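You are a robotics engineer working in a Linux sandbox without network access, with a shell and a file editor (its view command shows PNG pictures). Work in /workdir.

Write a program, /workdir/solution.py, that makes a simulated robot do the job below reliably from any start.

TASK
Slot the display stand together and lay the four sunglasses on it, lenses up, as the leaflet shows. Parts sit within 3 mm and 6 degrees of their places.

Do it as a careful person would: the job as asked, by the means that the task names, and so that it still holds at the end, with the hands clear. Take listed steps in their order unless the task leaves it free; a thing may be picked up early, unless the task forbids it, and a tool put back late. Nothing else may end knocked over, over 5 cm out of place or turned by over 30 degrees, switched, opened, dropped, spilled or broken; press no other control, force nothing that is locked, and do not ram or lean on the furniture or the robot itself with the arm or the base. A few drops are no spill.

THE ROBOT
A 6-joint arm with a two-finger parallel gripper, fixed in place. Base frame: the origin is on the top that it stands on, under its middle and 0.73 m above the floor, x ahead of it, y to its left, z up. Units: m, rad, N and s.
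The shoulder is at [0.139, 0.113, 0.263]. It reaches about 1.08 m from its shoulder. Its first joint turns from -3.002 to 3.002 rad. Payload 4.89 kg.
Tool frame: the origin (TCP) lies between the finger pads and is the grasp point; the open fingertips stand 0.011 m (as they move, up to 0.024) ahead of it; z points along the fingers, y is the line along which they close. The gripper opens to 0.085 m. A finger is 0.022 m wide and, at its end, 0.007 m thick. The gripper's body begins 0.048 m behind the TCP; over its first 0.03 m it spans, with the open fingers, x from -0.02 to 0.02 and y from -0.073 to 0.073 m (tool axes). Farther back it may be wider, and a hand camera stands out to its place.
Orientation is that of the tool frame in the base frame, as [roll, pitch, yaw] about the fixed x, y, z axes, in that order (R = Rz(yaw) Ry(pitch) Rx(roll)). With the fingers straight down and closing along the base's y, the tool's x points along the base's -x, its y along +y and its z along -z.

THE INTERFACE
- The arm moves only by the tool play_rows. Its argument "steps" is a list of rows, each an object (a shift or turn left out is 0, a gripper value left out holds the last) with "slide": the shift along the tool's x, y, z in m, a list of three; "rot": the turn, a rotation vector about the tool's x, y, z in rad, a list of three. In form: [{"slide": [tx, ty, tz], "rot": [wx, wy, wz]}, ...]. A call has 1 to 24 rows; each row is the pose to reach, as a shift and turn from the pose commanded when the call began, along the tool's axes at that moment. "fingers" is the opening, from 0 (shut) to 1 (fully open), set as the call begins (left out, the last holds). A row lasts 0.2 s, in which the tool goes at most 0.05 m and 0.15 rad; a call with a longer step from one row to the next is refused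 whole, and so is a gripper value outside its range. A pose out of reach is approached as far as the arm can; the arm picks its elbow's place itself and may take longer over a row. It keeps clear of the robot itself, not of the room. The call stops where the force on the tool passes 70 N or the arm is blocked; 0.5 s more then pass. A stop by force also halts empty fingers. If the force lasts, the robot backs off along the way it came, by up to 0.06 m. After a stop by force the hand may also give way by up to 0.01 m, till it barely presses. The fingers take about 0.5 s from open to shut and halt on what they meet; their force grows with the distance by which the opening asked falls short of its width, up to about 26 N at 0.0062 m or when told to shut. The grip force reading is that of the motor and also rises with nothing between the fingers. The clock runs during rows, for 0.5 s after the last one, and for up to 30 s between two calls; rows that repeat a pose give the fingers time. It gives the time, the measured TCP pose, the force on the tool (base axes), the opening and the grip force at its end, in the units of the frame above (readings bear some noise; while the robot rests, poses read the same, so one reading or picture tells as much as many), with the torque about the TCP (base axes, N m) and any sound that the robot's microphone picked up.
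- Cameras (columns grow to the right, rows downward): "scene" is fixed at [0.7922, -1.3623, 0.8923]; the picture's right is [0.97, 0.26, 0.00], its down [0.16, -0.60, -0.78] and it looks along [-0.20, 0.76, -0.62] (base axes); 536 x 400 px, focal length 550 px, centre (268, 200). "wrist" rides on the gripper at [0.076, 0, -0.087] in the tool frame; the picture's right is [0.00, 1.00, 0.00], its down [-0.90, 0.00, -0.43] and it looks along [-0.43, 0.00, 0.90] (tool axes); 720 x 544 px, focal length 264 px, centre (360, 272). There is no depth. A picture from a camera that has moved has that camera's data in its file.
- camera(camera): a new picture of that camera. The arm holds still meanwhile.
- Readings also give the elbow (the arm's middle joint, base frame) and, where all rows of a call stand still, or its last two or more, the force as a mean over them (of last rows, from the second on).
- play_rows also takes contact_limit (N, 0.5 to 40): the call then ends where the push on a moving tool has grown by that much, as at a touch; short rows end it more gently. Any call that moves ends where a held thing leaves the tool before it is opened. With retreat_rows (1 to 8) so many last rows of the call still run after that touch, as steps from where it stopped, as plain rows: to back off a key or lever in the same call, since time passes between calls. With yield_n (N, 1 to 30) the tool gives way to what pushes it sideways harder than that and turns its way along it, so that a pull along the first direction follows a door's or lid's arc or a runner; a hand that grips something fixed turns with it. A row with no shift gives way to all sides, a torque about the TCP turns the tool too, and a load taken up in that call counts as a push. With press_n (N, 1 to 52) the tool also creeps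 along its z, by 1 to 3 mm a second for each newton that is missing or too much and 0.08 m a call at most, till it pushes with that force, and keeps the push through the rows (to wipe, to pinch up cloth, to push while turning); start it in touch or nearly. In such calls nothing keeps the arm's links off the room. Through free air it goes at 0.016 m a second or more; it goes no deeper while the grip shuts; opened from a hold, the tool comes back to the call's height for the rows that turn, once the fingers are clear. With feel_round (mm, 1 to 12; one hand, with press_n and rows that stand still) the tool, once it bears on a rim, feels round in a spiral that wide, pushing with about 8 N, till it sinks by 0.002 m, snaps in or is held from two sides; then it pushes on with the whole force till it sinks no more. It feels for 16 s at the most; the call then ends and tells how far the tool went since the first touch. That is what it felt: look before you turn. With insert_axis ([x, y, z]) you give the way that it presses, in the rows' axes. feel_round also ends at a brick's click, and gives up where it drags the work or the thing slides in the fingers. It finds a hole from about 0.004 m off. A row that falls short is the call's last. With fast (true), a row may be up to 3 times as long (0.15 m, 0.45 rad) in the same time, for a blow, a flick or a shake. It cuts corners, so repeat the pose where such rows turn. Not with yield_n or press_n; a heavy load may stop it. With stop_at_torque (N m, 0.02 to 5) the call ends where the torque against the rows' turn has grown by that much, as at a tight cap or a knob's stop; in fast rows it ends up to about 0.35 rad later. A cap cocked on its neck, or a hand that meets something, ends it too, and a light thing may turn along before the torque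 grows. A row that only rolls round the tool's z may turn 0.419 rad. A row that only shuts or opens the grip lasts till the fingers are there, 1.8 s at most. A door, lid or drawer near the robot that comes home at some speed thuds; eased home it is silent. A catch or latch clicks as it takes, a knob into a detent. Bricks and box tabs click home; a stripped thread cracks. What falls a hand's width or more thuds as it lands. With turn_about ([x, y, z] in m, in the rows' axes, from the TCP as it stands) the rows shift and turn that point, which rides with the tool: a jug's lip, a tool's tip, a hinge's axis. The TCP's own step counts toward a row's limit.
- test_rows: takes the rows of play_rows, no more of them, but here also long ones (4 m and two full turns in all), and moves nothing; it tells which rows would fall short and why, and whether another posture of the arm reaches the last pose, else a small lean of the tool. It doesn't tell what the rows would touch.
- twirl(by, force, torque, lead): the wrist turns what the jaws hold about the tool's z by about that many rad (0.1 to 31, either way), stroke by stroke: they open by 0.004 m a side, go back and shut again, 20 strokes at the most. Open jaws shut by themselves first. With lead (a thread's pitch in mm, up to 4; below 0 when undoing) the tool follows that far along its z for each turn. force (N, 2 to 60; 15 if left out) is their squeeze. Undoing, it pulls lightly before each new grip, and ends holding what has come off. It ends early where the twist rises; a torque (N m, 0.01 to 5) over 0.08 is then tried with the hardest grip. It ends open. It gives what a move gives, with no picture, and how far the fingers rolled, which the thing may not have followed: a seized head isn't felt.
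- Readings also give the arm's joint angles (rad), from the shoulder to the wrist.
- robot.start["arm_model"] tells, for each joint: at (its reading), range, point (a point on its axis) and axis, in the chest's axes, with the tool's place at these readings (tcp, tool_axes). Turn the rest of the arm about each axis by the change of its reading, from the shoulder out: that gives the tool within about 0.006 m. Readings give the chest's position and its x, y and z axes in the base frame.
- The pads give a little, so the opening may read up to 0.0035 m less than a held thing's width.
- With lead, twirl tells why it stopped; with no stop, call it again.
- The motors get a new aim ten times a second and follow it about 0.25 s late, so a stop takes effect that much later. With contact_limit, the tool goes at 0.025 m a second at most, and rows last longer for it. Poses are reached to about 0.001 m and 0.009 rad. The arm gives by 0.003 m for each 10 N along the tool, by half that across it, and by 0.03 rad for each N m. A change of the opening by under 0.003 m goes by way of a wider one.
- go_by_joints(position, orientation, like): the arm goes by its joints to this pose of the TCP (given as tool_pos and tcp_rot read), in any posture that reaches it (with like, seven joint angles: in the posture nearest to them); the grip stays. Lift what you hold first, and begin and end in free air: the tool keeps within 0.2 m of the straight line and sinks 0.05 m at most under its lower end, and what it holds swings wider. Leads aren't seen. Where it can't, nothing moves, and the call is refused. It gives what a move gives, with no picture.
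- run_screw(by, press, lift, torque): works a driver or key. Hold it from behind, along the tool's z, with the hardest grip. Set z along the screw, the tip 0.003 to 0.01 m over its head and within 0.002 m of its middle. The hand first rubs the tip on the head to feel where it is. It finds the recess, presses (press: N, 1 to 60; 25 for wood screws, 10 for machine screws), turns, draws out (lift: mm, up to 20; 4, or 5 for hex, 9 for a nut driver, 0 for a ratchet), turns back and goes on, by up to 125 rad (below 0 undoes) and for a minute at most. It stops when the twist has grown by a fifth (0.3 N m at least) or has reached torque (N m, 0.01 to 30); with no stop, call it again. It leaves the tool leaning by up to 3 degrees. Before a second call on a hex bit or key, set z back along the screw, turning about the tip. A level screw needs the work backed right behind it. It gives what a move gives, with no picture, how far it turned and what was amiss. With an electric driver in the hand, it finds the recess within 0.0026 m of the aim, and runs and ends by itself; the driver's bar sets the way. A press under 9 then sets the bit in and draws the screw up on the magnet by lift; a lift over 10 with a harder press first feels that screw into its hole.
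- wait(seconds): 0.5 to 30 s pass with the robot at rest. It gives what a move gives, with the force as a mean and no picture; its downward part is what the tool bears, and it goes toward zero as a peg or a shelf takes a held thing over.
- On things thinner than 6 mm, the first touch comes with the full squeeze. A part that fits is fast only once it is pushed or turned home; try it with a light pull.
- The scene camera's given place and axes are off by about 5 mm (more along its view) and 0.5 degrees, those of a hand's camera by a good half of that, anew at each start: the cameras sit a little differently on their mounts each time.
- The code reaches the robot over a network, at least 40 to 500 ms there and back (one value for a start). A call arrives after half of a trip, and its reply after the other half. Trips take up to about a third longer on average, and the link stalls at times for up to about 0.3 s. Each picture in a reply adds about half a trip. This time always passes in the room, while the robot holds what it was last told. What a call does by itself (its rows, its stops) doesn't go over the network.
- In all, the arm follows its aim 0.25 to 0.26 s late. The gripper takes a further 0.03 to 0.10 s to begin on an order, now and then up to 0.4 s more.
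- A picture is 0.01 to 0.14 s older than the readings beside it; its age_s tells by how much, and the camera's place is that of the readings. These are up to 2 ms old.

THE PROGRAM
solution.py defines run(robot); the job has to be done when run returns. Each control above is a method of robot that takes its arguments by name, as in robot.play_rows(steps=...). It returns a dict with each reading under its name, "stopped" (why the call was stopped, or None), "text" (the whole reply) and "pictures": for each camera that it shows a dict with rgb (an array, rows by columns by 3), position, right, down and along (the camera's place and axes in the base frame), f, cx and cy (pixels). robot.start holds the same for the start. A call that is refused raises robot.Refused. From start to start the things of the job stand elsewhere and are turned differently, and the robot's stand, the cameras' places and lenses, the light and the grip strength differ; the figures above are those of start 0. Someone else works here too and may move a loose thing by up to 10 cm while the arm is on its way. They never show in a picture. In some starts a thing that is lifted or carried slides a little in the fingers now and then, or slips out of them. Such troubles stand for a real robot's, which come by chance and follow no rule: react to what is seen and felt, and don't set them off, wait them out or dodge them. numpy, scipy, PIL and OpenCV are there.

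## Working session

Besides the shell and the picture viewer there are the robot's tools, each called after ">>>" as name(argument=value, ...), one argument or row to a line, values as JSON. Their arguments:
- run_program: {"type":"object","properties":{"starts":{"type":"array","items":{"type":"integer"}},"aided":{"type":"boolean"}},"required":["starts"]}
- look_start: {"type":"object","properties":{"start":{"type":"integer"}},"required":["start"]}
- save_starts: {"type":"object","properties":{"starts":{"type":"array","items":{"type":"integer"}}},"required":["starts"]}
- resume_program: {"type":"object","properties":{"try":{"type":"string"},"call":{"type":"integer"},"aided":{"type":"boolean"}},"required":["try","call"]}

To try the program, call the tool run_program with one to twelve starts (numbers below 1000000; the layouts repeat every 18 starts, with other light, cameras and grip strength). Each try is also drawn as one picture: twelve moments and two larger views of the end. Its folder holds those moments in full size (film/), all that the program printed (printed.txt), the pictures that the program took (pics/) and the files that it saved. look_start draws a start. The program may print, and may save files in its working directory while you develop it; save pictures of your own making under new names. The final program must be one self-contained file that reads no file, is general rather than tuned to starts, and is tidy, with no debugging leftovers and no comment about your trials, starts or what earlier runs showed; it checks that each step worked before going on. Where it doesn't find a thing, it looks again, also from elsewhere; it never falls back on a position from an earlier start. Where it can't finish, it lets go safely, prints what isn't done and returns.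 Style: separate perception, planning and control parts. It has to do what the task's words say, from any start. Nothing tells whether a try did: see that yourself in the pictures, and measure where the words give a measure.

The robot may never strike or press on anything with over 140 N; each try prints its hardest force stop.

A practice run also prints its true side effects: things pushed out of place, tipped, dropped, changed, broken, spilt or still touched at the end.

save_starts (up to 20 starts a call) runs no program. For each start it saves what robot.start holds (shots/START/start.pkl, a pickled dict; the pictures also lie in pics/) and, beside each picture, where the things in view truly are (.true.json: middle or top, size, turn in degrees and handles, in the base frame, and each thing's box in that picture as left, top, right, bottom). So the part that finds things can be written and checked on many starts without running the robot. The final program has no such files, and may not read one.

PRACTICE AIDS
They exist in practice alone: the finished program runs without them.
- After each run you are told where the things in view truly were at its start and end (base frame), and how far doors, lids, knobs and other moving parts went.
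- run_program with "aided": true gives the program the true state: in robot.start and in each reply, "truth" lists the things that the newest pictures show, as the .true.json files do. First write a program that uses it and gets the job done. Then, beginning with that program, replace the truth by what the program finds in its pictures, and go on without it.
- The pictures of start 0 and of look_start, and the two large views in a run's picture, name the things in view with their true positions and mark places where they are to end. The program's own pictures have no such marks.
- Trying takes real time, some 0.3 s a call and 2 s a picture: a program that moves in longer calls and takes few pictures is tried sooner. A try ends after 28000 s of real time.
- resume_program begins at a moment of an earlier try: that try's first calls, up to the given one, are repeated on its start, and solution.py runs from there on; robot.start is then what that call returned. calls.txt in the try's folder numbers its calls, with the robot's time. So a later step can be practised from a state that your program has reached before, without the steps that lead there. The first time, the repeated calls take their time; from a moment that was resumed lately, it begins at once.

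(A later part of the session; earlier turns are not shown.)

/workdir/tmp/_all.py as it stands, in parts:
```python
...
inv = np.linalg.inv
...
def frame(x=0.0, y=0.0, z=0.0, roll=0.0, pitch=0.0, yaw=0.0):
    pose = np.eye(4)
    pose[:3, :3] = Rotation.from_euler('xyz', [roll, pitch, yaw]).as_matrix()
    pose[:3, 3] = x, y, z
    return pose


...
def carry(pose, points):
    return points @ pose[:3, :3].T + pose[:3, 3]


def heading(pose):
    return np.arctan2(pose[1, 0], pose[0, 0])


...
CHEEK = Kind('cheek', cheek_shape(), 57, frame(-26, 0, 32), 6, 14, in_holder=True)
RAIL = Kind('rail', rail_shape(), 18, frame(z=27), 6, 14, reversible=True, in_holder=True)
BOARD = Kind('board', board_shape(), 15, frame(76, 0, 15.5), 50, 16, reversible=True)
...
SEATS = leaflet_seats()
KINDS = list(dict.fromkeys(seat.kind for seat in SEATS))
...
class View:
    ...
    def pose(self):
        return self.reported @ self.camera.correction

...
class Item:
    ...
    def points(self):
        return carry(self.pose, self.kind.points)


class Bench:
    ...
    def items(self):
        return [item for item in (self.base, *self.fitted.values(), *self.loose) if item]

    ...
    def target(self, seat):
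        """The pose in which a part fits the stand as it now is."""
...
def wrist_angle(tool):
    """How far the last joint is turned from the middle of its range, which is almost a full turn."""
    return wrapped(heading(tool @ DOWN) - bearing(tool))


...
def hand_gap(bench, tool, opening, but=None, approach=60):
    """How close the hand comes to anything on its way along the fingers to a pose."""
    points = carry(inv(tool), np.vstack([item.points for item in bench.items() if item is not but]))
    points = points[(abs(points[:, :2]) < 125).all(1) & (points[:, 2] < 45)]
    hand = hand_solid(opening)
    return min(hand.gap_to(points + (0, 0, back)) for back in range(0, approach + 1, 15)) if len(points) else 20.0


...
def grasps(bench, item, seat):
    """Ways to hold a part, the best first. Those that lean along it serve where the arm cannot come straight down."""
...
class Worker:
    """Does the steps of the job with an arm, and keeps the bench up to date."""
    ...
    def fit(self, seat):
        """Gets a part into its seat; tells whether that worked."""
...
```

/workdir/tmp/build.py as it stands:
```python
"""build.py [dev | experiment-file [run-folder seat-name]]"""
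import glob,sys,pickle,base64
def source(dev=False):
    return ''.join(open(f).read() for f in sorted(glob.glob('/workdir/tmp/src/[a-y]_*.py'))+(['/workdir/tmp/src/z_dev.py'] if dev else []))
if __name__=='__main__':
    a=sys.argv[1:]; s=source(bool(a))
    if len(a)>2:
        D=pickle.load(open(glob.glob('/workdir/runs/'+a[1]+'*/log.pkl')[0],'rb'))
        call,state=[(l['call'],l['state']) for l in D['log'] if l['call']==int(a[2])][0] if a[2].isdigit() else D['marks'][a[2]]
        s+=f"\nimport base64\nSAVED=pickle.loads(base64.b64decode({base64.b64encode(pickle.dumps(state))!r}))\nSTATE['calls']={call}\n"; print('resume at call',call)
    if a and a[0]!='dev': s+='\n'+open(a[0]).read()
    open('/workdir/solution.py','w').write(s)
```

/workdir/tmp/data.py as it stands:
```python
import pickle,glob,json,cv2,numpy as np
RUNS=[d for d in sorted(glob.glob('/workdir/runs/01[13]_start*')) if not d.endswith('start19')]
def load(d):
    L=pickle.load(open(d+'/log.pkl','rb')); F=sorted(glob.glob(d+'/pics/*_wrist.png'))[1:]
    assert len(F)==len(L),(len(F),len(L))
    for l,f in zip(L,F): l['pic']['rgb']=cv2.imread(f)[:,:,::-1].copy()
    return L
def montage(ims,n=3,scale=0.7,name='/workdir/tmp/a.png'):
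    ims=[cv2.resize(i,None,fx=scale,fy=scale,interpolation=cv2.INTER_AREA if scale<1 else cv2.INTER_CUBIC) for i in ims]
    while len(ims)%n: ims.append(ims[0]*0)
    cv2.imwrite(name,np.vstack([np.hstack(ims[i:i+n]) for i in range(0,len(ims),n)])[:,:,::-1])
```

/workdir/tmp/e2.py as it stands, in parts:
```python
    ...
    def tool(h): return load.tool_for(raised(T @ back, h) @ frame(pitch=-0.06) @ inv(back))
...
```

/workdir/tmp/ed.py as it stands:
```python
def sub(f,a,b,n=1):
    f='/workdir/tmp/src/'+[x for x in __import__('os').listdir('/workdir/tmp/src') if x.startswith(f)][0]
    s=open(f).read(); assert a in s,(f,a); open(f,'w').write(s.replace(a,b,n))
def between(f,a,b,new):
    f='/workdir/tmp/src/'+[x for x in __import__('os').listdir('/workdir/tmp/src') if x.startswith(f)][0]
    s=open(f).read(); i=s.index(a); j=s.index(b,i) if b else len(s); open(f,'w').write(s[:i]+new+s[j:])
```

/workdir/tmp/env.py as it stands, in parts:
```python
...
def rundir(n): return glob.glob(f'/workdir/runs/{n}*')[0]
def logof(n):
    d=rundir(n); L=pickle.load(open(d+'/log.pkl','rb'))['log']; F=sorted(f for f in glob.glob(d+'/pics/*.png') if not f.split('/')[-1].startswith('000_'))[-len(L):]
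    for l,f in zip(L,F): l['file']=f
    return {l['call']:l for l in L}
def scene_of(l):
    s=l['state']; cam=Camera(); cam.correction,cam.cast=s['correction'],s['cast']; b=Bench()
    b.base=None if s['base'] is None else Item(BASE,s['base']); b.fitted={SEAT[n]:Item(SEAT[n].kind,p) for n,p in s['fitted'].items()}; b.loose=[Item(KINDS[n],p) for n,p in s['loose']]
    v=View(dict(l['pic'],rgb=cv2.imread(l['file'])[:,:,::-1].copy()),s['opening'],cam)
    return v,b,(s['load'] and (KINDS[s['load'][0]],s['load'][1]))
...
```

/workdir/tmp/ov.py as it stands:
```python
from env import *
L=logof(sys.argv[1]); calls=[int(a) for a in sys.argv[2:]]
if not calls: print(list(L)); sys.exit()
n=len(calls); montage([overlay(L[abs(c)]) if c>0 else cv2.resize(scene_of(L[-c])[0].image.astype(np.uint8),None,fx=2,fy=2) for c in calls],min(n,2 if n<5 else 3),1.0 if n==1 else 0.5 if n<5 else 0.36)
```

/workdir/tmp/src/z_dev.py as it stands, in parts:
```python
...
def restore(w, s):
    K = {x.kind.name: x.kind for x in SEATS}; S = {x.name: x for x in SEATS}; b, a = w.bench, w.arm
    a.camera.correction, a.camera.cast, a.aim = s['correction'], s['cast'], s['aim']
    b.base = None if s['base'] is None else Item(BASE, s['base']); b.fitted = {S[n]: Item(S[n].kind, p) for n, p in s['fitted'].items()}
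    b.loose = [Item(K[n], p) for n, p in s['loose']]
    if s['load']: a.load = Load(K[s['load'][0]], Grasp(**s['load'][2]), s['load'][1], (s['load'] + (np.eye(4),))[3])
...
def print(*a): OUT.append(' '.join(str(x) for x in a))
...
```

```bash
cd /workdir/tmp; cat > held.py <<'E'
from env import *
import sys
for run in [a for a in sys.argv[1:] if a[0]!='-']:
    L=logof(run)
    for c,l in L.items():
        s=l['state']
        if not s or not s['load'] or not l['truth']: continue
        k=KINDS[s['load'][0]]; P=s['pose']@s['load'][1]; mid=carry(P,(k.points.min(0)+k.points.max(0))/2)
        t=min(l['truth'],key=lambda t:np.linalg.norm(1000*np.array(t['centre'])-mid))
        d=inv(s['pose'])[:3,:3]@(1000*np.array(t['centre'])-mid)
        if 1.6<np.linalg.norm(d)<40 or '-v' in sys.argv: print(run,c,k.name,d.round(1),t['tilt'],t['foot_top_z'])
E
python3 held.py 032_start49 032_start50 032_start52 032_start48 032_start51 032_start53 032_start46 032_start47 028_start43 028_start44 028_start45 028_start46| cut -c1-220
```

```text
032_start50 118 rail [-0.6  0.4  3. ] 1 [0.065, 0.097]
032_start50 173 rail [ 0.2 -0.4  3.2] 1 [0.284, 0.314]
032_start50 175 rail [-0.6  0.1  4.8] 0 [0.283, 0.312]
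032_start50 177 rail [-0.6 -0.7  4.8] 0 [0.282, 0.31]
032_start50 180 rail [-0.3 -0.8  4.8] 2 [0.063, 0.095]
032_start50 243 rail [-0.1 -0.5  4.9] 1 [0.282, 0.312]
032_start50 245 rail [-0.6 -0.1  4.4] 1 [0.284, 0.313]
032_start50 247 rail [-0.4 -1.2  5.3] 1 [0.283, 0.312]
032_start50 250 rail [-0.7 -0.1  4.3] 2 [0.062, 0.095]
032_start50 309 rail [-0.3 -0.2  4.3] 1 [0.282, 0.311]
032_start50 311 rail [-0.4 -1.1  4.7] 1 [0.282, 0.31]
032_start50 313 rail [-0.2 -0.4  5.1] 1 [0.284, 0.313]
032_start50 316 rail [-0.  -0.8  4.6] 2 [0.063, 0.095]
032_start50 377 rail [-0.4  0.1  5.2] 1 [0.283, 0.311]
032_start50 379 rail [-0.7 -0.1  5. ] 1 [0.285, 0.313]
032_start50 381 rail [-0.5 -0.3  4.4] 1 [0.283, 0.312]
032_start50 384 rail [-0.4 -0.5  4.7] 1 [0.062, 0.094]
032_start50 465 rail [ 0.1 -1.2  4.8] 1 [0.284, 0.312]
032_start50 467 rail [-0.7 -0.3  5. ] 1 [0.284, 0.313]
032_start50 469 rail [-0.4 -1.   6.5] 0 [0.281, 0.31]
032_start50 472 rail [-0.3 -0.4  6.1] 1 [0.061, 0.093]
032_start52 185 rail [ 0.  -0.6  3.5] 1 [0.284, 0.314]
032_start52 187 rail [0.2 0.  5.5] 1 [0.281, 0.311]
032_start52 189 rail [ 0.7 -0.2  5.9] 1 [0.283, 0.313]
032_start52 192 rail [0.  0.2 5.4] 1 [0.084, 0.114]
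032_start52 247 rail [-0.1  0.1  6.2] 2 [0.282, 0.313]
032_start52 249 rail [-0.3 -0.4  5.9] 2 [0.283, 0.314]
032_start52 251 rail [0.  0.2 6.1] 2 [0.279, 0.312]
032_start52 254 rail [ 0.6 -0.4  8.6] 0 [0.083, 0.111]
032_start52 311 rail [ 0.7 -0.3  9.2] 1 [0.28, 0.311]
032_start52 313 rail [ 0.3 -0.2  9. ] 1 [0.28, 0.311]
032_start52 315 rail [ 0.8 -0.4  8.6] 1 [0.279, 0.311]
032_start52 318 rail [ 0.4 -0.7  8.5] 0 [0.083, 0.111]
032_start48 194 board [ 18.4 -33.9   5.5] 0 [0.068, 0.096]
032_start48 314 sign [-1.  -0.  -1.7] 1 [0.157, 0.262]
032_start48 339 white sunglasses [ 0.5  0.7 -3.2] 4 [0.063, 0.089]
032_start48 364 green sunglasses [ 0.8  1.1 -4.8] 8 [0.084, 0.113]
032_start48 420 green sunglasses [-3.8  0.6  1.8] 28 [0.292, 0.333]
032_start48 422 green sunglasses [-2.9  0.1  2.7] 29 [0.291, 0.332]
032_start48 424 green sunglasses [-2.8  0.4  2.5] 28 [0.291, 0.333]
032_start48 427 green sunglasses [-3.5  0.   2.2] 8 [0.081, 0.104]
032_start48 483 green sunglasses [-3.4  0.7  0.3] 30 [0.291, 0.336]
032_start48 485 green sunglasses [-2.8  0.9  0.6] 30 [0.292, 0.337]
032_start48 487 green sunglasses [-3.3  0.7  1. ] 30 [0.291, 0.337]
032_start48 490 green sunglasses [-3.4  0.6  1.1] 9 [0.08, 0.107]
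032_start48 546 green sunglasses [-4.3  1.   0.2] 31 [0.291, 0.339]
032_start48 548 green sunglasses [-3.8  0.2  0.4] 31 [0.292, 0.339]
032_start48 550 green sunglasses [-3.7  0.5 -0.2] 31 [0.291, 0.339]
032_start51 124 rail [-0.2  0.1  1.6] 2 [0.045, 0.078]
032_start51 268 board [ 17.2 -34.2   5.5] 0 [0.068, 0.096]
032_start51 314 board [-0.9 -0.2  3.1] 2 [0.123, 0.135]
032_start51 416 white sunglasses [-0.2 -0.1 -2.7] 5 [0.062, 0.09]
032_start51 437 green sunglasses [ 0.2 -0.1 -2.9] 4 [0.084, 0.111]
032_start51 456 purple sunglasses [ 0.2 -1.2 -3.1] 4 [0.104, 0.131]
032_start51 476 yellow sunglasses [ 0.1 11.  30.4] 0 [0.104, 0.11]
032_start53 182 board [ 17.1 -34.6   5.9] 0 [0.068, 0.096]
032_start53 332 white sunglasses [-0.1  1.8 -2.8] 5 [0.062, 0.089]
032_start53 355 green sunglasses [-0.3 -0.7 -2.6] 4 [0.084, 0.111]
032_start53 378 purple sunglasses [ 0.6  1.3 -2.9] 4 [0.106, 0.132]
032_start46 94 rail [ 2.7  0.4 -0. ] 2 [0.068, 0.1]
032_start46 187 board [ 18.9 -34.1   6.1] 0 [0.068, 0.096]
032_start46 328 white sunglasses [ 0.2 -0.9 -3.5] 4 [0.062, 0.089]
032_start46 349 green sunglasses [-0.1 -1.  -3.4] 4 [0.084, 0.111]
032_start46 368 purple sunglasses [-0.6 -0.4 -3.7] 4 [0.106, 0.133]
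032_start47 168 board [-0.   0.7 -1.7] 1 [0.063, 0.07]
032_start47 192 board [ 17.5 -32.6   5.5] 0 [0.068, 0.096]
032_start47 345 white sunglasses [ 0.3 -1.1 -3.1] 5 [0.062, 0.089]
032_start47 367 green sunglasses [ 1.3 -0.4 -3.4] 4 [0.084, 0.111]
032_start47 386 purple sunglasses [ 0.8 -1.1 -3.3] 4 [0.107, 0.133]
028_start43 25 cheek [-0.2  0.2 -1.7] 2 [0.029, 0.144]
028_start43 184 board [ 18.3 -34.5   5.1] 0 [0.068, 0.096]
028_start43 454 white sunglasses [ 0.5 -0.2 -3.1] 4 [0.063, 0.089]
028_start43 475 green sunglasses [-1.  -0.2 -3.7] 4 [0.084, 0.111]
028_start43 494 purple sunglasses [ 0.6 -1.1 -2.3] 4 [0.106, 0.132]
028_start43 514 yellow sunglasses [ 0.9 10.9 29.2] 0 [0.104, 0.11]
028_start44 68 cheek [-1.3  0.2  7.2] 2 [0.232, 0.348]
028_start44 70 cheek [-1.8  0.3  7.2] 2 [0.233, 0.349]
028_start44 72 cheek [-1.3 -0.2  7.4] 2 [0.232, 0.348]
028_start44 75 cheek [-1.   0.1  7. ] 0 [0.025, 0.131]
028_start44 173 rail [-0.1 -0.4  2.8] 2 [0.087, 0.119]
028_start45 110 rail [ 2.6 -0.6  0.2] 2 [0.089, 0.122]
028_start45 176 board [ 19.1 -32.5   6.5] 0 [0.068, 0.096]
028_start45 363 post [-2.6  0.8  0.5] 1 [0.196, 0.341]
028_start45 365 post [-2.8  0.   0.7] 1 [0.197, 0.342]
028_start45 367 post [-2.8  0.3 -0. ] 1 [0.194, 0.339]
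028_start45 370 post [-3.4  0.2  0.5] 1 [0.027, 0.172]
028_start45 466 white sunglasses [ 0.5 -0.2 -3.6] 4 [0.063, 0.089]
028_start45 504 green sunglasses [ 1.1 -0.5 -3.4] 4 [0.083, 0.11]
028_start45 523 purple sunglasses [ 0.6 -1.4 -2.8] 5 [0.106, 0.134]
028_start45 542 yellow sunglasses [-0.7  9.6 28.9] 0 [0.104, 0.11]
028_start46 72 rail [ 1.7  0.3 -0.4] 2 [0.044, 0.078]
028_start46 180 board [ 18.7 -32.6   5.8] 0 [0.068, 0.096]
028_start46 450 white sunglasses [-0.1 -0.7 -3.4] 4 [0.063, 0.089]
028_start46 471 green sunglasses [-0.1 -0.4 -2.8] 4 [0.084, 0.11]
028_start46 490 purple sunglasses [ 0.4 -0.4 -2.6] 4 [0.106, 0.132]
028_start46 543 yellow sunglasses [-6.   1.6 30.5] 0 [0.104, 0.11]
```

```bash
cd /workdir/tmp; python3 ov.py 032_start49; python3 ov.py 032_start49 -112 -121 -123 -125
```

```text
[3, 6, 8, 10, 12, 14, 16, 26, 37, 39, 52, 64, 66, 75, 87, 89, 98, 110, 112, 122, 124, 126, 129, 138, 166, 169, 171, 173, 176, 178, 180, 183, 185, 187, 190, 192, 194, 197, 199, 201]Traceback (most recent call last):
  File "/workdir/tmp/ov.py", line 4, in <module>
    n=len(calls); montage([overlay(L[abs(c)]) if c>0 else cv2.resize(scene_of(L[-c])[0].image.astype(np.uint8),None,fx=2,fy=2) for c in calls],min(n,2 if n<5 else 3),1.0 if n==1 else 0.5 if n<5 else 0.36)
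                                                                              ~^^^^
KeyError: 121
```

```bash
cd /workdir/tmp; python3 ov.py 032_start49 -112 -124 -129 -169
```

```text
(no output)
```

View /workdir/tmp/a.png

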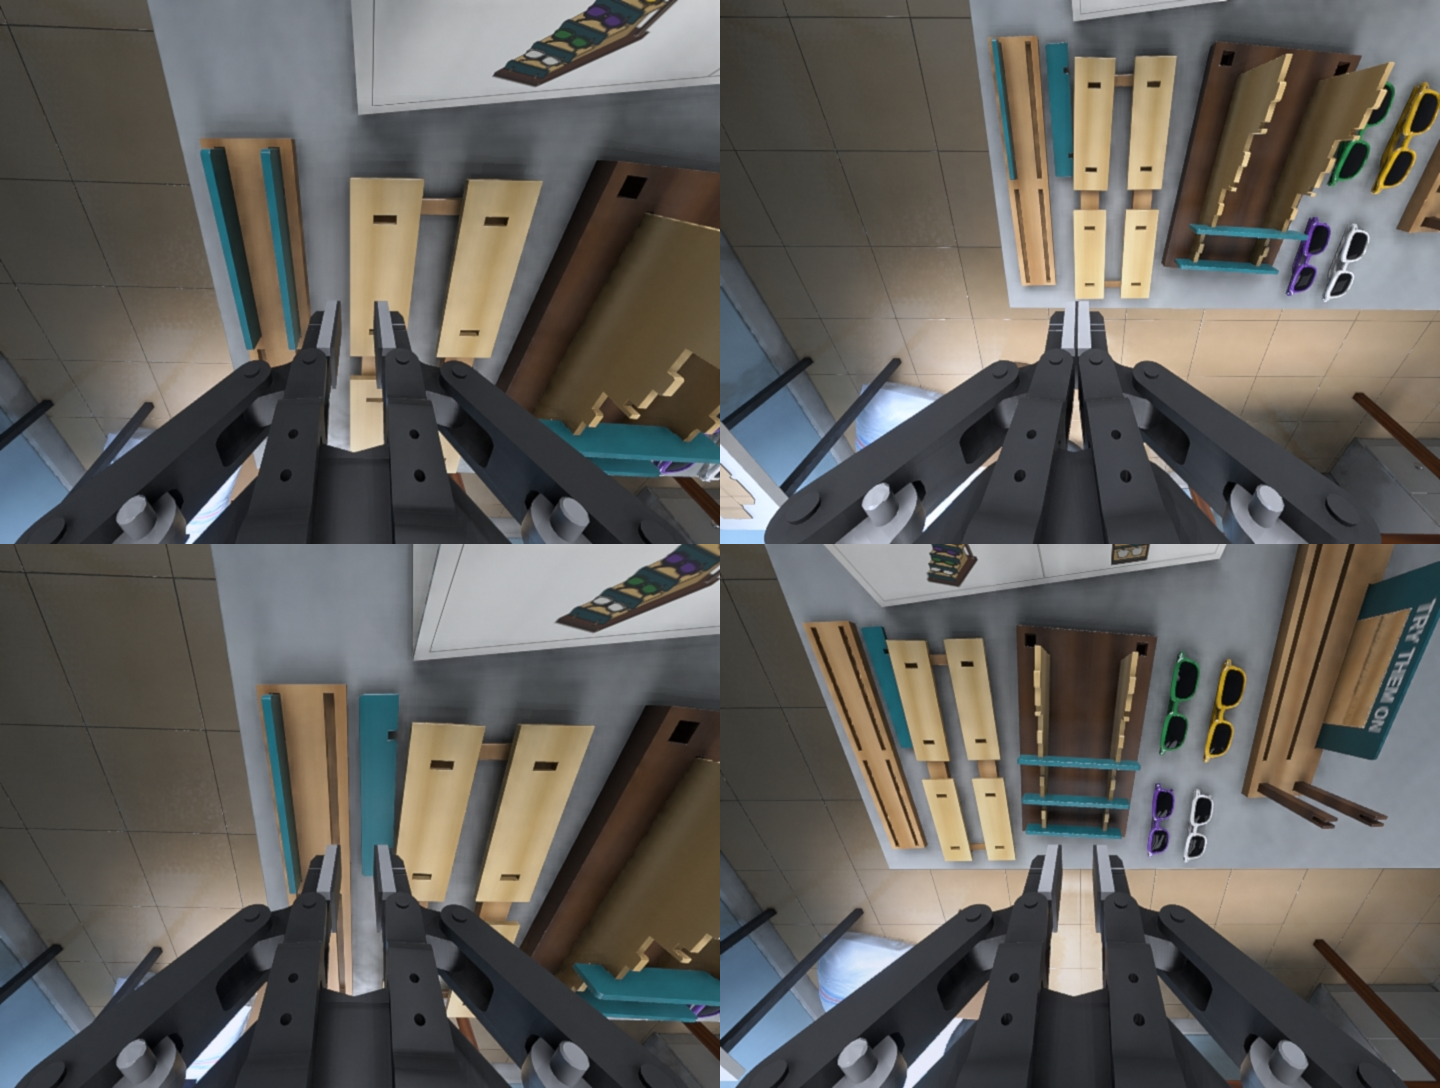

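```bash
cd /workdir/tmp; cat > p2.py <<'E'
from ed import *
sub('a',"frame(z=27), 6, 14","frame(z=20.5), 6, 14")
E
python3 p2.py; cat > e10.py <<'E'
def experiment(robot):
    w = Worker(robot); restore(w, SAVED); arm = w.arm
    for seat in SEATS[4:6]:
        if not w.fit(seat): break
E
python3 build.py e10.py 032_start49 "rail of step 3"; awk '/^== green/,/^end/' ../runs/032_start48/trace.txt | cut -c1-200 | grep -v "^    refine" | head -20; awk '/^== yellow/,/^end/' ../runs/032_start53/trace.txt | cut -c1-200 | grep -v "^    refine" | head -20
```

```text
resume at call 110
== green sunglasses call 347 clock 709.3 cpu 66
    search 0.99,0.98*0.88/118 0.74,0.71*0.86/118 0.46,0.43*0.69/118 0.46,0.41*0.68/118 0.56,0.51*0.42/118 [-0.2 -0.4  0.2 -2.5 -0.1  5.2]
    length 0.99,0.98*0.88/118 [-0.2 -0.4  0.2 -2.5 -0.1  5.2]
    lean [  0. 562.] 15.5 1.2
    fingers 0 33.0 [ 0.5 -1.1  0.9]
    length 0.47,0.43*0.55/103 [-0.5 -0.1 -0.1 -0.5 -0.2 -6.5]
    search 0.64,0.60*0.44/101 0.55,0.52*0.45/101 [ 2.3  0.1 -5.6 -0.9 50.6 -3.2]
    peck 367 1 [-0.1  0.8  8.3 -0.   1.3 -3.3] [0.2 0.7 0.4]
    peck 369 1 [ 0.4 -0.   8.1 -0.   1.3 -3.3] [-0.2 -0.1 -0.1]
    peck 371 1 [ 0.3 -0.5  8.1 -0.   1.3 -3.3] [-0.2  0.2  1.3]
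    peck 373 1 [-0.1 -1.1  8.2 -0.   1.3 -3.3] [-0.1  0.5  0.6]
    peck 375 1 [ 0.5  2.1  8.3  0.   3.3 -3.3] [ 0.7  0.7 -0.1]
    peck 377 1 [ 0.7  2.3  8.3 -0.   1.3 -3.3] [ 0.4 -0.2  1.6]
    peck 379 1 [ 0.4  1.5  8.  -0.   1.3 -3.3] [-0.5 -0.3  0.7]
    peck 381 1 [-0.   0.7  8.2 -0.   0.3 -3.3] [ 0.  -0.5  0.2]
    peck 383 1 [ 0.2 -1.6  8.2 -0.   1.3 -3.3] [0.2 0.  0.3]
    peck 385 1 [ 0.6  0.1  8.2 -0.   0.3 -3.3] [0.3 0.4 1. ]
    peck 387 1 [ 0.6 -0.5  8.1 -0.   1.3 -3.3] [-0.4  1.1  0.7]
    peck 389 1 [ 0.5 -2.1  8.2 -0.   1.3 -3.3] [0.3 0.8 0.5]
    peck 391 1 [ 0.5  1.7  8.1 -0.   1.3 -3.3] [0.  0.7 1.3]
== yellow sunglasses call 386 clock 870.4 cpu 77
    search 0.98,0.98*0.89/118 0.97,0.97*0.89/118 0.55,0.49*0.69/118 0.51,0.48*0.42/118 0.41,0.38*0.52/118 [-0.6  0.1  0.  -3.5 -0.  -1. ]
    length 0.97,0.97*0.89/118 [-0.6  0.1  0.  -3.9  0.  -1. ]
    lean [  0. 562.] 20.0 1.2
    fingers 0 16.0 [-3.2  0.  20.5]
    fingers 45 44.7 [0.3 0.9 0. ]
yellow sunglasses: the fingers missed the yellow sunglasses
    search 0.66,0.60*0.42/300 0.52,0.48*0.40/304 0.49,0.43*0.37/296 0.58,0.53*0.28/296 0.49,0.45*0.27/326 [ -20.9  161.7   -0.    -0.     0.  -192.8]
    search 0.66,0.61*0.48/300 0.66,0.61*0.47/300 0.61,0.58*0.41/295 0.61,0.56*0.41/304 0.65,0.59*0.37/300 [ -22.6  158.7    0.    -0.    -0.  3052.8]
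yellow sunglasses: no yellow sunglasses was found
    search 0.60,0.56*0.39/273 0.57,0.53*0.36/275 0.48,0.44*0.36/156 0.48,0.42*0.32/152 0.52,0.45*0.27/266 [ -21.1  162.    -0.     0.     0.  -168.7]
    search 0.65,0.61*0.50/272 0.65,0.61*0.50/272 0.59,0.56*0.41/273 0.59,0.56*0.41/273 0.61,0.56*0.41/273 [ -22.6  158.1    0.    -0.     0.  3052.7]
    search 0.38,0.34*0.45/118 0.32,0.28*0.43/118 0.35,0.29*0.29/118 0.38,0.32*0.26/118 0.33,0.28*0.30/118 [  1.5   2.9   0.   -2.6   0.  -42.8]
    length 0.39,0.34*0.30/118 [-0.1 -0.2  0.  -0.9 -0.  11.4]
yellow sunglasses: the yellow sunglasses is not where it was
    search 0.57,0.53*0.33/337 0.62,0.57*0.30/342 0.49,0.44*0.27/317 0.48,0.42*0.25/319 0.59,0.53*0.19/346 [ -21.8  163.5    0.    -0.     0.  -237.4]
    search 0.67,0.63*0.53/328 0.67,0.64*0.44/325 0.60,0.56*0.40/326 0.64,0.60*0.37/324 0.63,0.58*0.35/342 [ -22.8  159.3   -0.    -0.    -0.  3050. ]
    search 0.35,0.33*0.45/118 0.35,0.31*0.45/118 0.33,0.31*0.46/118 0.32,0.29*0.41/118 0.45,0.37*0.24/118 [ -1.1   4.2  -0.   -1.4   0.  -41.3]
    length 0.46,0.40*0.29/118 [-0.4  0.8 -0.  -2.2 -0.  11.3]
yellow sunglasses: the yellow sunglasses is not where it was
```

>>> resume_program(
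  try="032_start49",
  call=110,
  aided=true,
)

```text
start 49: the program ran to its end; ended at 389 s after 74 calls; force stops 0; side effects: none; picture: runs/033_start49/film.png
truly, at the start (base frame, m): stand base middle [0.414, -0.426, 0.009], turned 86.0 degrees; stepped cheek middle [0.303, -0.149, 0.057], turned 92.0 degrees; forked post middle [0.476, -0.134, 0.075], turned 92.0 degrees; stepped cheek middle [0.302, -0.113, 0.057], turned 92.0 degrees; forked post middle [0.474, -0.078, 0.075], turned 92.0 degrees; mirror sign middle [0.318, -0.075, 0.054], turned -178.0 degrees; front rail middle [0.511, -0.759, 0.018], turned -178.0 degrees; shelf board middle [0.54, -0.651, 0.015], turned -179.0 degrees; white sunglasses middle [0.552, -0.221, 0.013], turned 180.0 degrees; front rail middle [0.339, -0.764, 0.018], turned -178.0 degrees; shelf board middle [0.354, -0.654, 0.015], turned -179.0 degrees; green sunglasses middle [0.358, -0.284, 0.013], turned 175.0 degrees; front rail middle [0.51, -0.723, 0.018], turned -178.0 degrees; shelf board middle [0.538, -0.571, 0.015], turned -179.0 degrees; purple sunglasses middle [0.541, -0.287, 0.013], turned 179.0 degrees; front rail middle [0.338, -0.728, 0.018], turned -178.0 degrees
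truly, at the end (base frame, m): stand base middle [0.414, -0.426, 0.009], turned 86.0 degrees; stepped cheek middle [0.427, -0.377, 0.057], turned 86.0 degrees; forked post middle [0.476, -0.134, 0.075], turned 92.0 degrees; stepped cheek middle [0.421, -0.477, 0.057], turned 86.0 degrees; forked post middle [0.474, -0.078, 0.075], turned 92.0 degrees; mirror sign middle [0.318, -0.075, 0.054], turned -178.0 degrees; front rail middle [0.482, -0.431, 0.06], turned 87.0 degrees; shelf board middle [0.54, -0.651, 0.015], turned -179.0 degrees; white sunglasses middle [0.552, -0.221, 0.013], turned 180.0 degrees; front rail middle [0.419, -0.426, 0.082], turned 87.0 degrees; shelf board middle [0.354, -0.654, 0.015], turned -179.0 degrees; green sunglasses middle [0.358, -0.284, 0.013], turned 175.0 degrees; front rail middle [0.545, -0.436, 0.038], turned 87.0 degrees; shelf board middle [0.538, -0.571, 0.015], turned -179.0 degrees; purple sunglasses middle [0.541, -0.287, 0.013], turned 179.0 degrees; front rail middle [0.337, -0.683, 0.003], turned -179.0 degrees
rail of step 3: the rail slipped out of the fingers
rail of step 3: the arm was held up
rail of step 4: no rail was found
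rail of step 4: no rail was found
rail of step 4: no rail was found
rail of step 4: no rail was found
rail of step 4: no rail was found
rail of step 4: no rail was found
end calls 184 clock 388.4 cpu 20
```

```bash
cd /workdir/tmp; cat > t12.py <<'E'
from env import *
for run,name in (('032_start48','green sunglasses'),('032_start53','yellow sunglasses'),('032_start46','yellow sunglasses'),('032_start47','yellow sunglasses')):
    D=pickle.load(open(rundir(run)+'/log.pkl','rb')); c,s=D['marks'][name]
    L=logof(run); l=[l for k,l in L.items() if k>c][1]
    v,b,h=scene_of([l for k,l in L.items() if k>c][0]); it=[i for i in b.loose if i.kind.name==name][0]; print(run,[k for k in L if k>c][:5],it.pose[:3,3],heading(it.pose))
    for g in grasps(b,it,SEAT[name])[:14]:
        T=it.pose@g.tool
        print('  ',g.tool[:3,3].round(),g.tool[:3,2].round(2),round(hand_gap(b,T,g.opening,it),1),round(hand_gap(b,b.target(SEAT[name])@g.tool,g.release,it),1),round(wrist_angle(T),2),round(wrist_angle(b.target(SEAT[name])@g.tool),2),round(np.hypot(*T[:2,3])))
E
python3 t12.py; grep -c test_rows ../runs/032_start48/calls.txt ../runs/032_start53/calls.txt; sed -n 347,368p ../runs/032_start48/calls.txt | tr '\n' ';'
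```

```text
032_start48 [351, 364, 420, 422, 424] [ 331.97 -277.69    0.  ] 0.003947705405776073
   [-33.   4.  31.] [-0.   -0.35 -0.94] 15.1 1.2 -1.96 2.59 406
   [-33.   3.  33.] [-0.   -0.3  -0.96] 18.9 1.0 -1.96 2.59 406
   [33.  4. 31.] [ 0.   -0.35 -0.94] 9.3 0.9 1.05 -0.5 456
   [-34.   4.  31.] [ 0.11 -0.35 -0.93] 16.4 0.9 -1.96 2.59 405
   [-32.   4.  31.] [-0.11 -0.35 -0.93] 13.3 0.8 -1.96 2.6 406
   [-34.   3.  32.] [ 0.11 -0.3  -0.95] 20.1 0.7 -1.96 2.59 405
   [35.  2. 36.] [-0.12 -0.12 -0.99] 21.9 0.7 1.04 -0.49 459
   [33.  3. 33.] [ 0.   -0.3  -0.96] 13.1 0.7 1.05 -0.5 456
   [31.  2. 36.] [ 0.12 -0.12 -0.99] 22.3 0.7 1.05 -0.49 456
   [33.  2. 36.] [ 0.   -0.12 -0.99] 22.1 0.7 1.05 -0.49 458
   [-32.   3.  32.] [-0.11 -0.3  -0.95] 16.9 0.7 -1.96 2.6 407
   [-33.   3.  34.] [-0.   -0.24 -0.97] 22.8 0.6 -1.96 2.6 406
   [32.  4. 31.] [ 0.11 -0.35 -0.93] 10.4 0.6 1.05 -0.5 455
   [34.  4. 31.] [-0.11 -0.35 -0.93] 7.6 0.5 1.04 -0.49 457
032_start53 [389, 401, 403, 405, 408] [ 376.65 -209.34    0.  ] -0.22742008560564275
   [-33.   4.  31.] [-0.   -0.35 -0.94] 20.0 1.2 -2.38 2.58 398
   [33.  4. 31.] [ 0.   -0.35 -0.94] 118.3 1.2 0.65 -0.5 462
   [-32.   4.  31.] [-0.11 -0.35 -0.93] 110.6 0.5 -2.39 2.59 399
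   [34.  4. 31.] [-0.11 -0.35 -0.93] 96.5 0.5 0.65 -0.5 463
   [32.  4. 31.] [ 0.11 -0.35 -0.93] 116.0 0.4 0.65 -0.5 460
   [33.  4. 30.] [ 0.   -0.41 -0.91] 120.7 0.4 0.65 -0.5 462
   [-34.   4.  31.] [ 0.11 -0.35 -0.93] 20.0 0.2 -2.38 2.58 397
   [-33.   4.  30.] [-0.   -0.41 -0.91] 20.0 0.2 -2.38 2.58 398
   [34.  4. 30.] [-0.11 -0.41 -0.91] 114.4 0.0 0.65 -0.5 463
   [-31.   4.  30.] [-0.22 -0.41 -0.89] 104.6 -0.1 -2.39 2.59 400
   [35.  4. 30.] [-0.22 -0.41 -0.89] 91.6 -0.2 0.65 -0.5 464
   [36.  4. 31.] [-0.22 -0.35 -0.91] 85.5 -0.2 0.65 -0.5 464
   [30.  4. 31.] [ 0.22 -0.35 -0.91] 112.1 -0.3 0.65 -0.5 459
   [-35.   4.  30.] [ 0.22 -0.41 -0.89] 20.0 -0.4 -2.38 2.58 396
032_start46 [378, 408, 410, 412, 414] [ 247.61 -158.68    0.  ] 0.29586233596401396
   [33.  4. 31.] [ 0.   -0.35 -0.94] 20.0 0.8 1.37 -0.23 314
   [-33.   4.  31.] [-0.   -0.35 -0.94] 20.0 0.5 -1.54 2.88 271
   [-33.   4.  30.] [-0.   -0.41 -0.91] 20.0 0.5 -1.54 2.88 271
   [34.  4. 31.] [-0.11 -0.35 -0.93] 20.0 0.5 1.37 -0.23 315
   [-34.   4.  31.] [ 0.11 -0.35 -0.93] 20.0 0.4 -1.54 2.88 270
   [32.  4. 31.] [ 0.11 -0.35 -0.93] 20.0 0.4 1.38 -0.23 313
   [33.  4. 30.] [ 0.   -0.41 -0.91] 20.0 0.3 1.37 -0.23 314
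   [-36.   4.  31.] [ 0.22 -0.35 -0.91] 20.0 0.2 -1.53 2.88 269
   [30.  4. 31.] [ 0.22 -0.35 -0.91] 20.0 0.2 1.38 -0.23 312
   [-32.   4.  31.] [-0.11 -0.35 -0.93] 20.0 0.2 -1.55 2.88 272
   [36.  4. 31.] [-0.22 -0.35 -0.91] 20.0 0.2 1.36 -0.23 316
   [-30.   4.  31.] [-0.22 -0.35 -0.91] 20.0 0.1 -1.55 2.88 272
   [34.  4. 30.] [-0.11 -0.41 -0.91] 20.0 0.1 1.37 -0.23 314
   [-31.   4.  30.] [-0.22 -0.41 -0.89] 20.0 -0.0 -1.55 2.88 272
032_start47 [397, 427, 429, 431, 434] [ 199.76 -195.46    0.  ] 0.03476792792899156
   [33.  4. 31.] [ 0.   -0.35 -0.94] 73.9 1.5 1.31 -0.19 301
   [-33.   4.  31.] [-0.   -0.35 -0.94] 75.2 1.1 -1.63 2.92 255
   [-32.   4.  31.] [-0.11 -0.35 -0.93] 74.6 0.7 -1.63 2.92 256
   [32.  4. 31.] [ 0.11 -0.35 -0.93] 74.4 0.7 1.31 -0.19 300
   [-34.   4.  31.] [ 0.11 -0.35 -0.93] 77.2 0.6 -1.62 2.92 254
   [34.  4. 31.] [-0.11 -0.35 -0.93] 74.7 0.6 1.3 -0.19 302
   [-36.   4.  31.] [ 0.22 -0.35 -0.91] 71.0 0.4 -1.62 2.92 253
   [-33.   4.  30.] [-0.   -0.41 -0.91] 79.7 0.4 -1.63 2.92 255
   [30.  4. 31.] [ 0.22 -0.35 -0.91] 73.0 0.3 1.31 -0.19 299
   [-30.   4.  31.] [-0.22 -0.35 -0.91] 73.5 0.3 -1.63 2.92 256
   [36.  4. 31.] [-0.22 -0.35 -0.91] 73.2 0.3 1.3 -0.19 303
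   [33.  4. 30.] [ 0.   -0.41 -0.91] 78.2 0.2 1.31 -0.19 301
   [-35.   4.  30.] [ 0.22 -0.41 -0.89] 82.6 0.0 -1.62 2.92 253
   [34.  4. 30.] [-0.11 -0.41 -0.91] 78.3 -0.0 1.3 -0.19 301
../runs/032_start48/calls.txt:15
../runs/032_start53/calls.txt:21
347 709.4 s camera;348 711.1 s play_rows;349 714.9 s play_rows;350 716.9 s play_rows;351 717.0 s camera;352 720.7 s test_rows;353 721.6 s play_rows;354 727.0 s play_rows;355 728.8 s play_rows;356 730.4 s play_rows;357 733.2 s play_rows;358 734.5 s play_rows;359 736.0 s play_rows;360 738.5 s play_rows;361 743.9 s play_rows;362 749.1 s play_rows;363 756.8 s play_rows;364 756.9 s camera;365 758.9 s play_rows;366 759.9 s play_rows;367 762.3 s play_rows;368 763.3 s play_rows;
```

```bash
cd /workdir/tmp; python3 - <<'E'
from data import montage
import cv2,glob
fs=[glob.glob(f'/workdir/shots/{n}/pics/*scene*.png')[0] for n in (0,5,10,11)]
montage([cv2.resize(cv2.imread(f)[:,:,::-1],None,fx=1.5,fy=1.5,interpolation=cv2.INTER_CUBIC) for f in fs],2,1)
E
grep -l "slipped" ../runs/*/trace.txt ../runs/*/printed.txt | tr '\n' ' '
```

```text
../runs/028_start44/trace.txt ../runs/032_start48/trace.txt ../runs/032_start49/trace.txt ../runs/032_start52/trace.txt ../runs/033_start49/trace.txt ../runs/028_start44/printed.txt ../runs/032_start48/printed.txt ../runs/032_start52/printed.txt ../runs/033_start49/printed.txt 
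```

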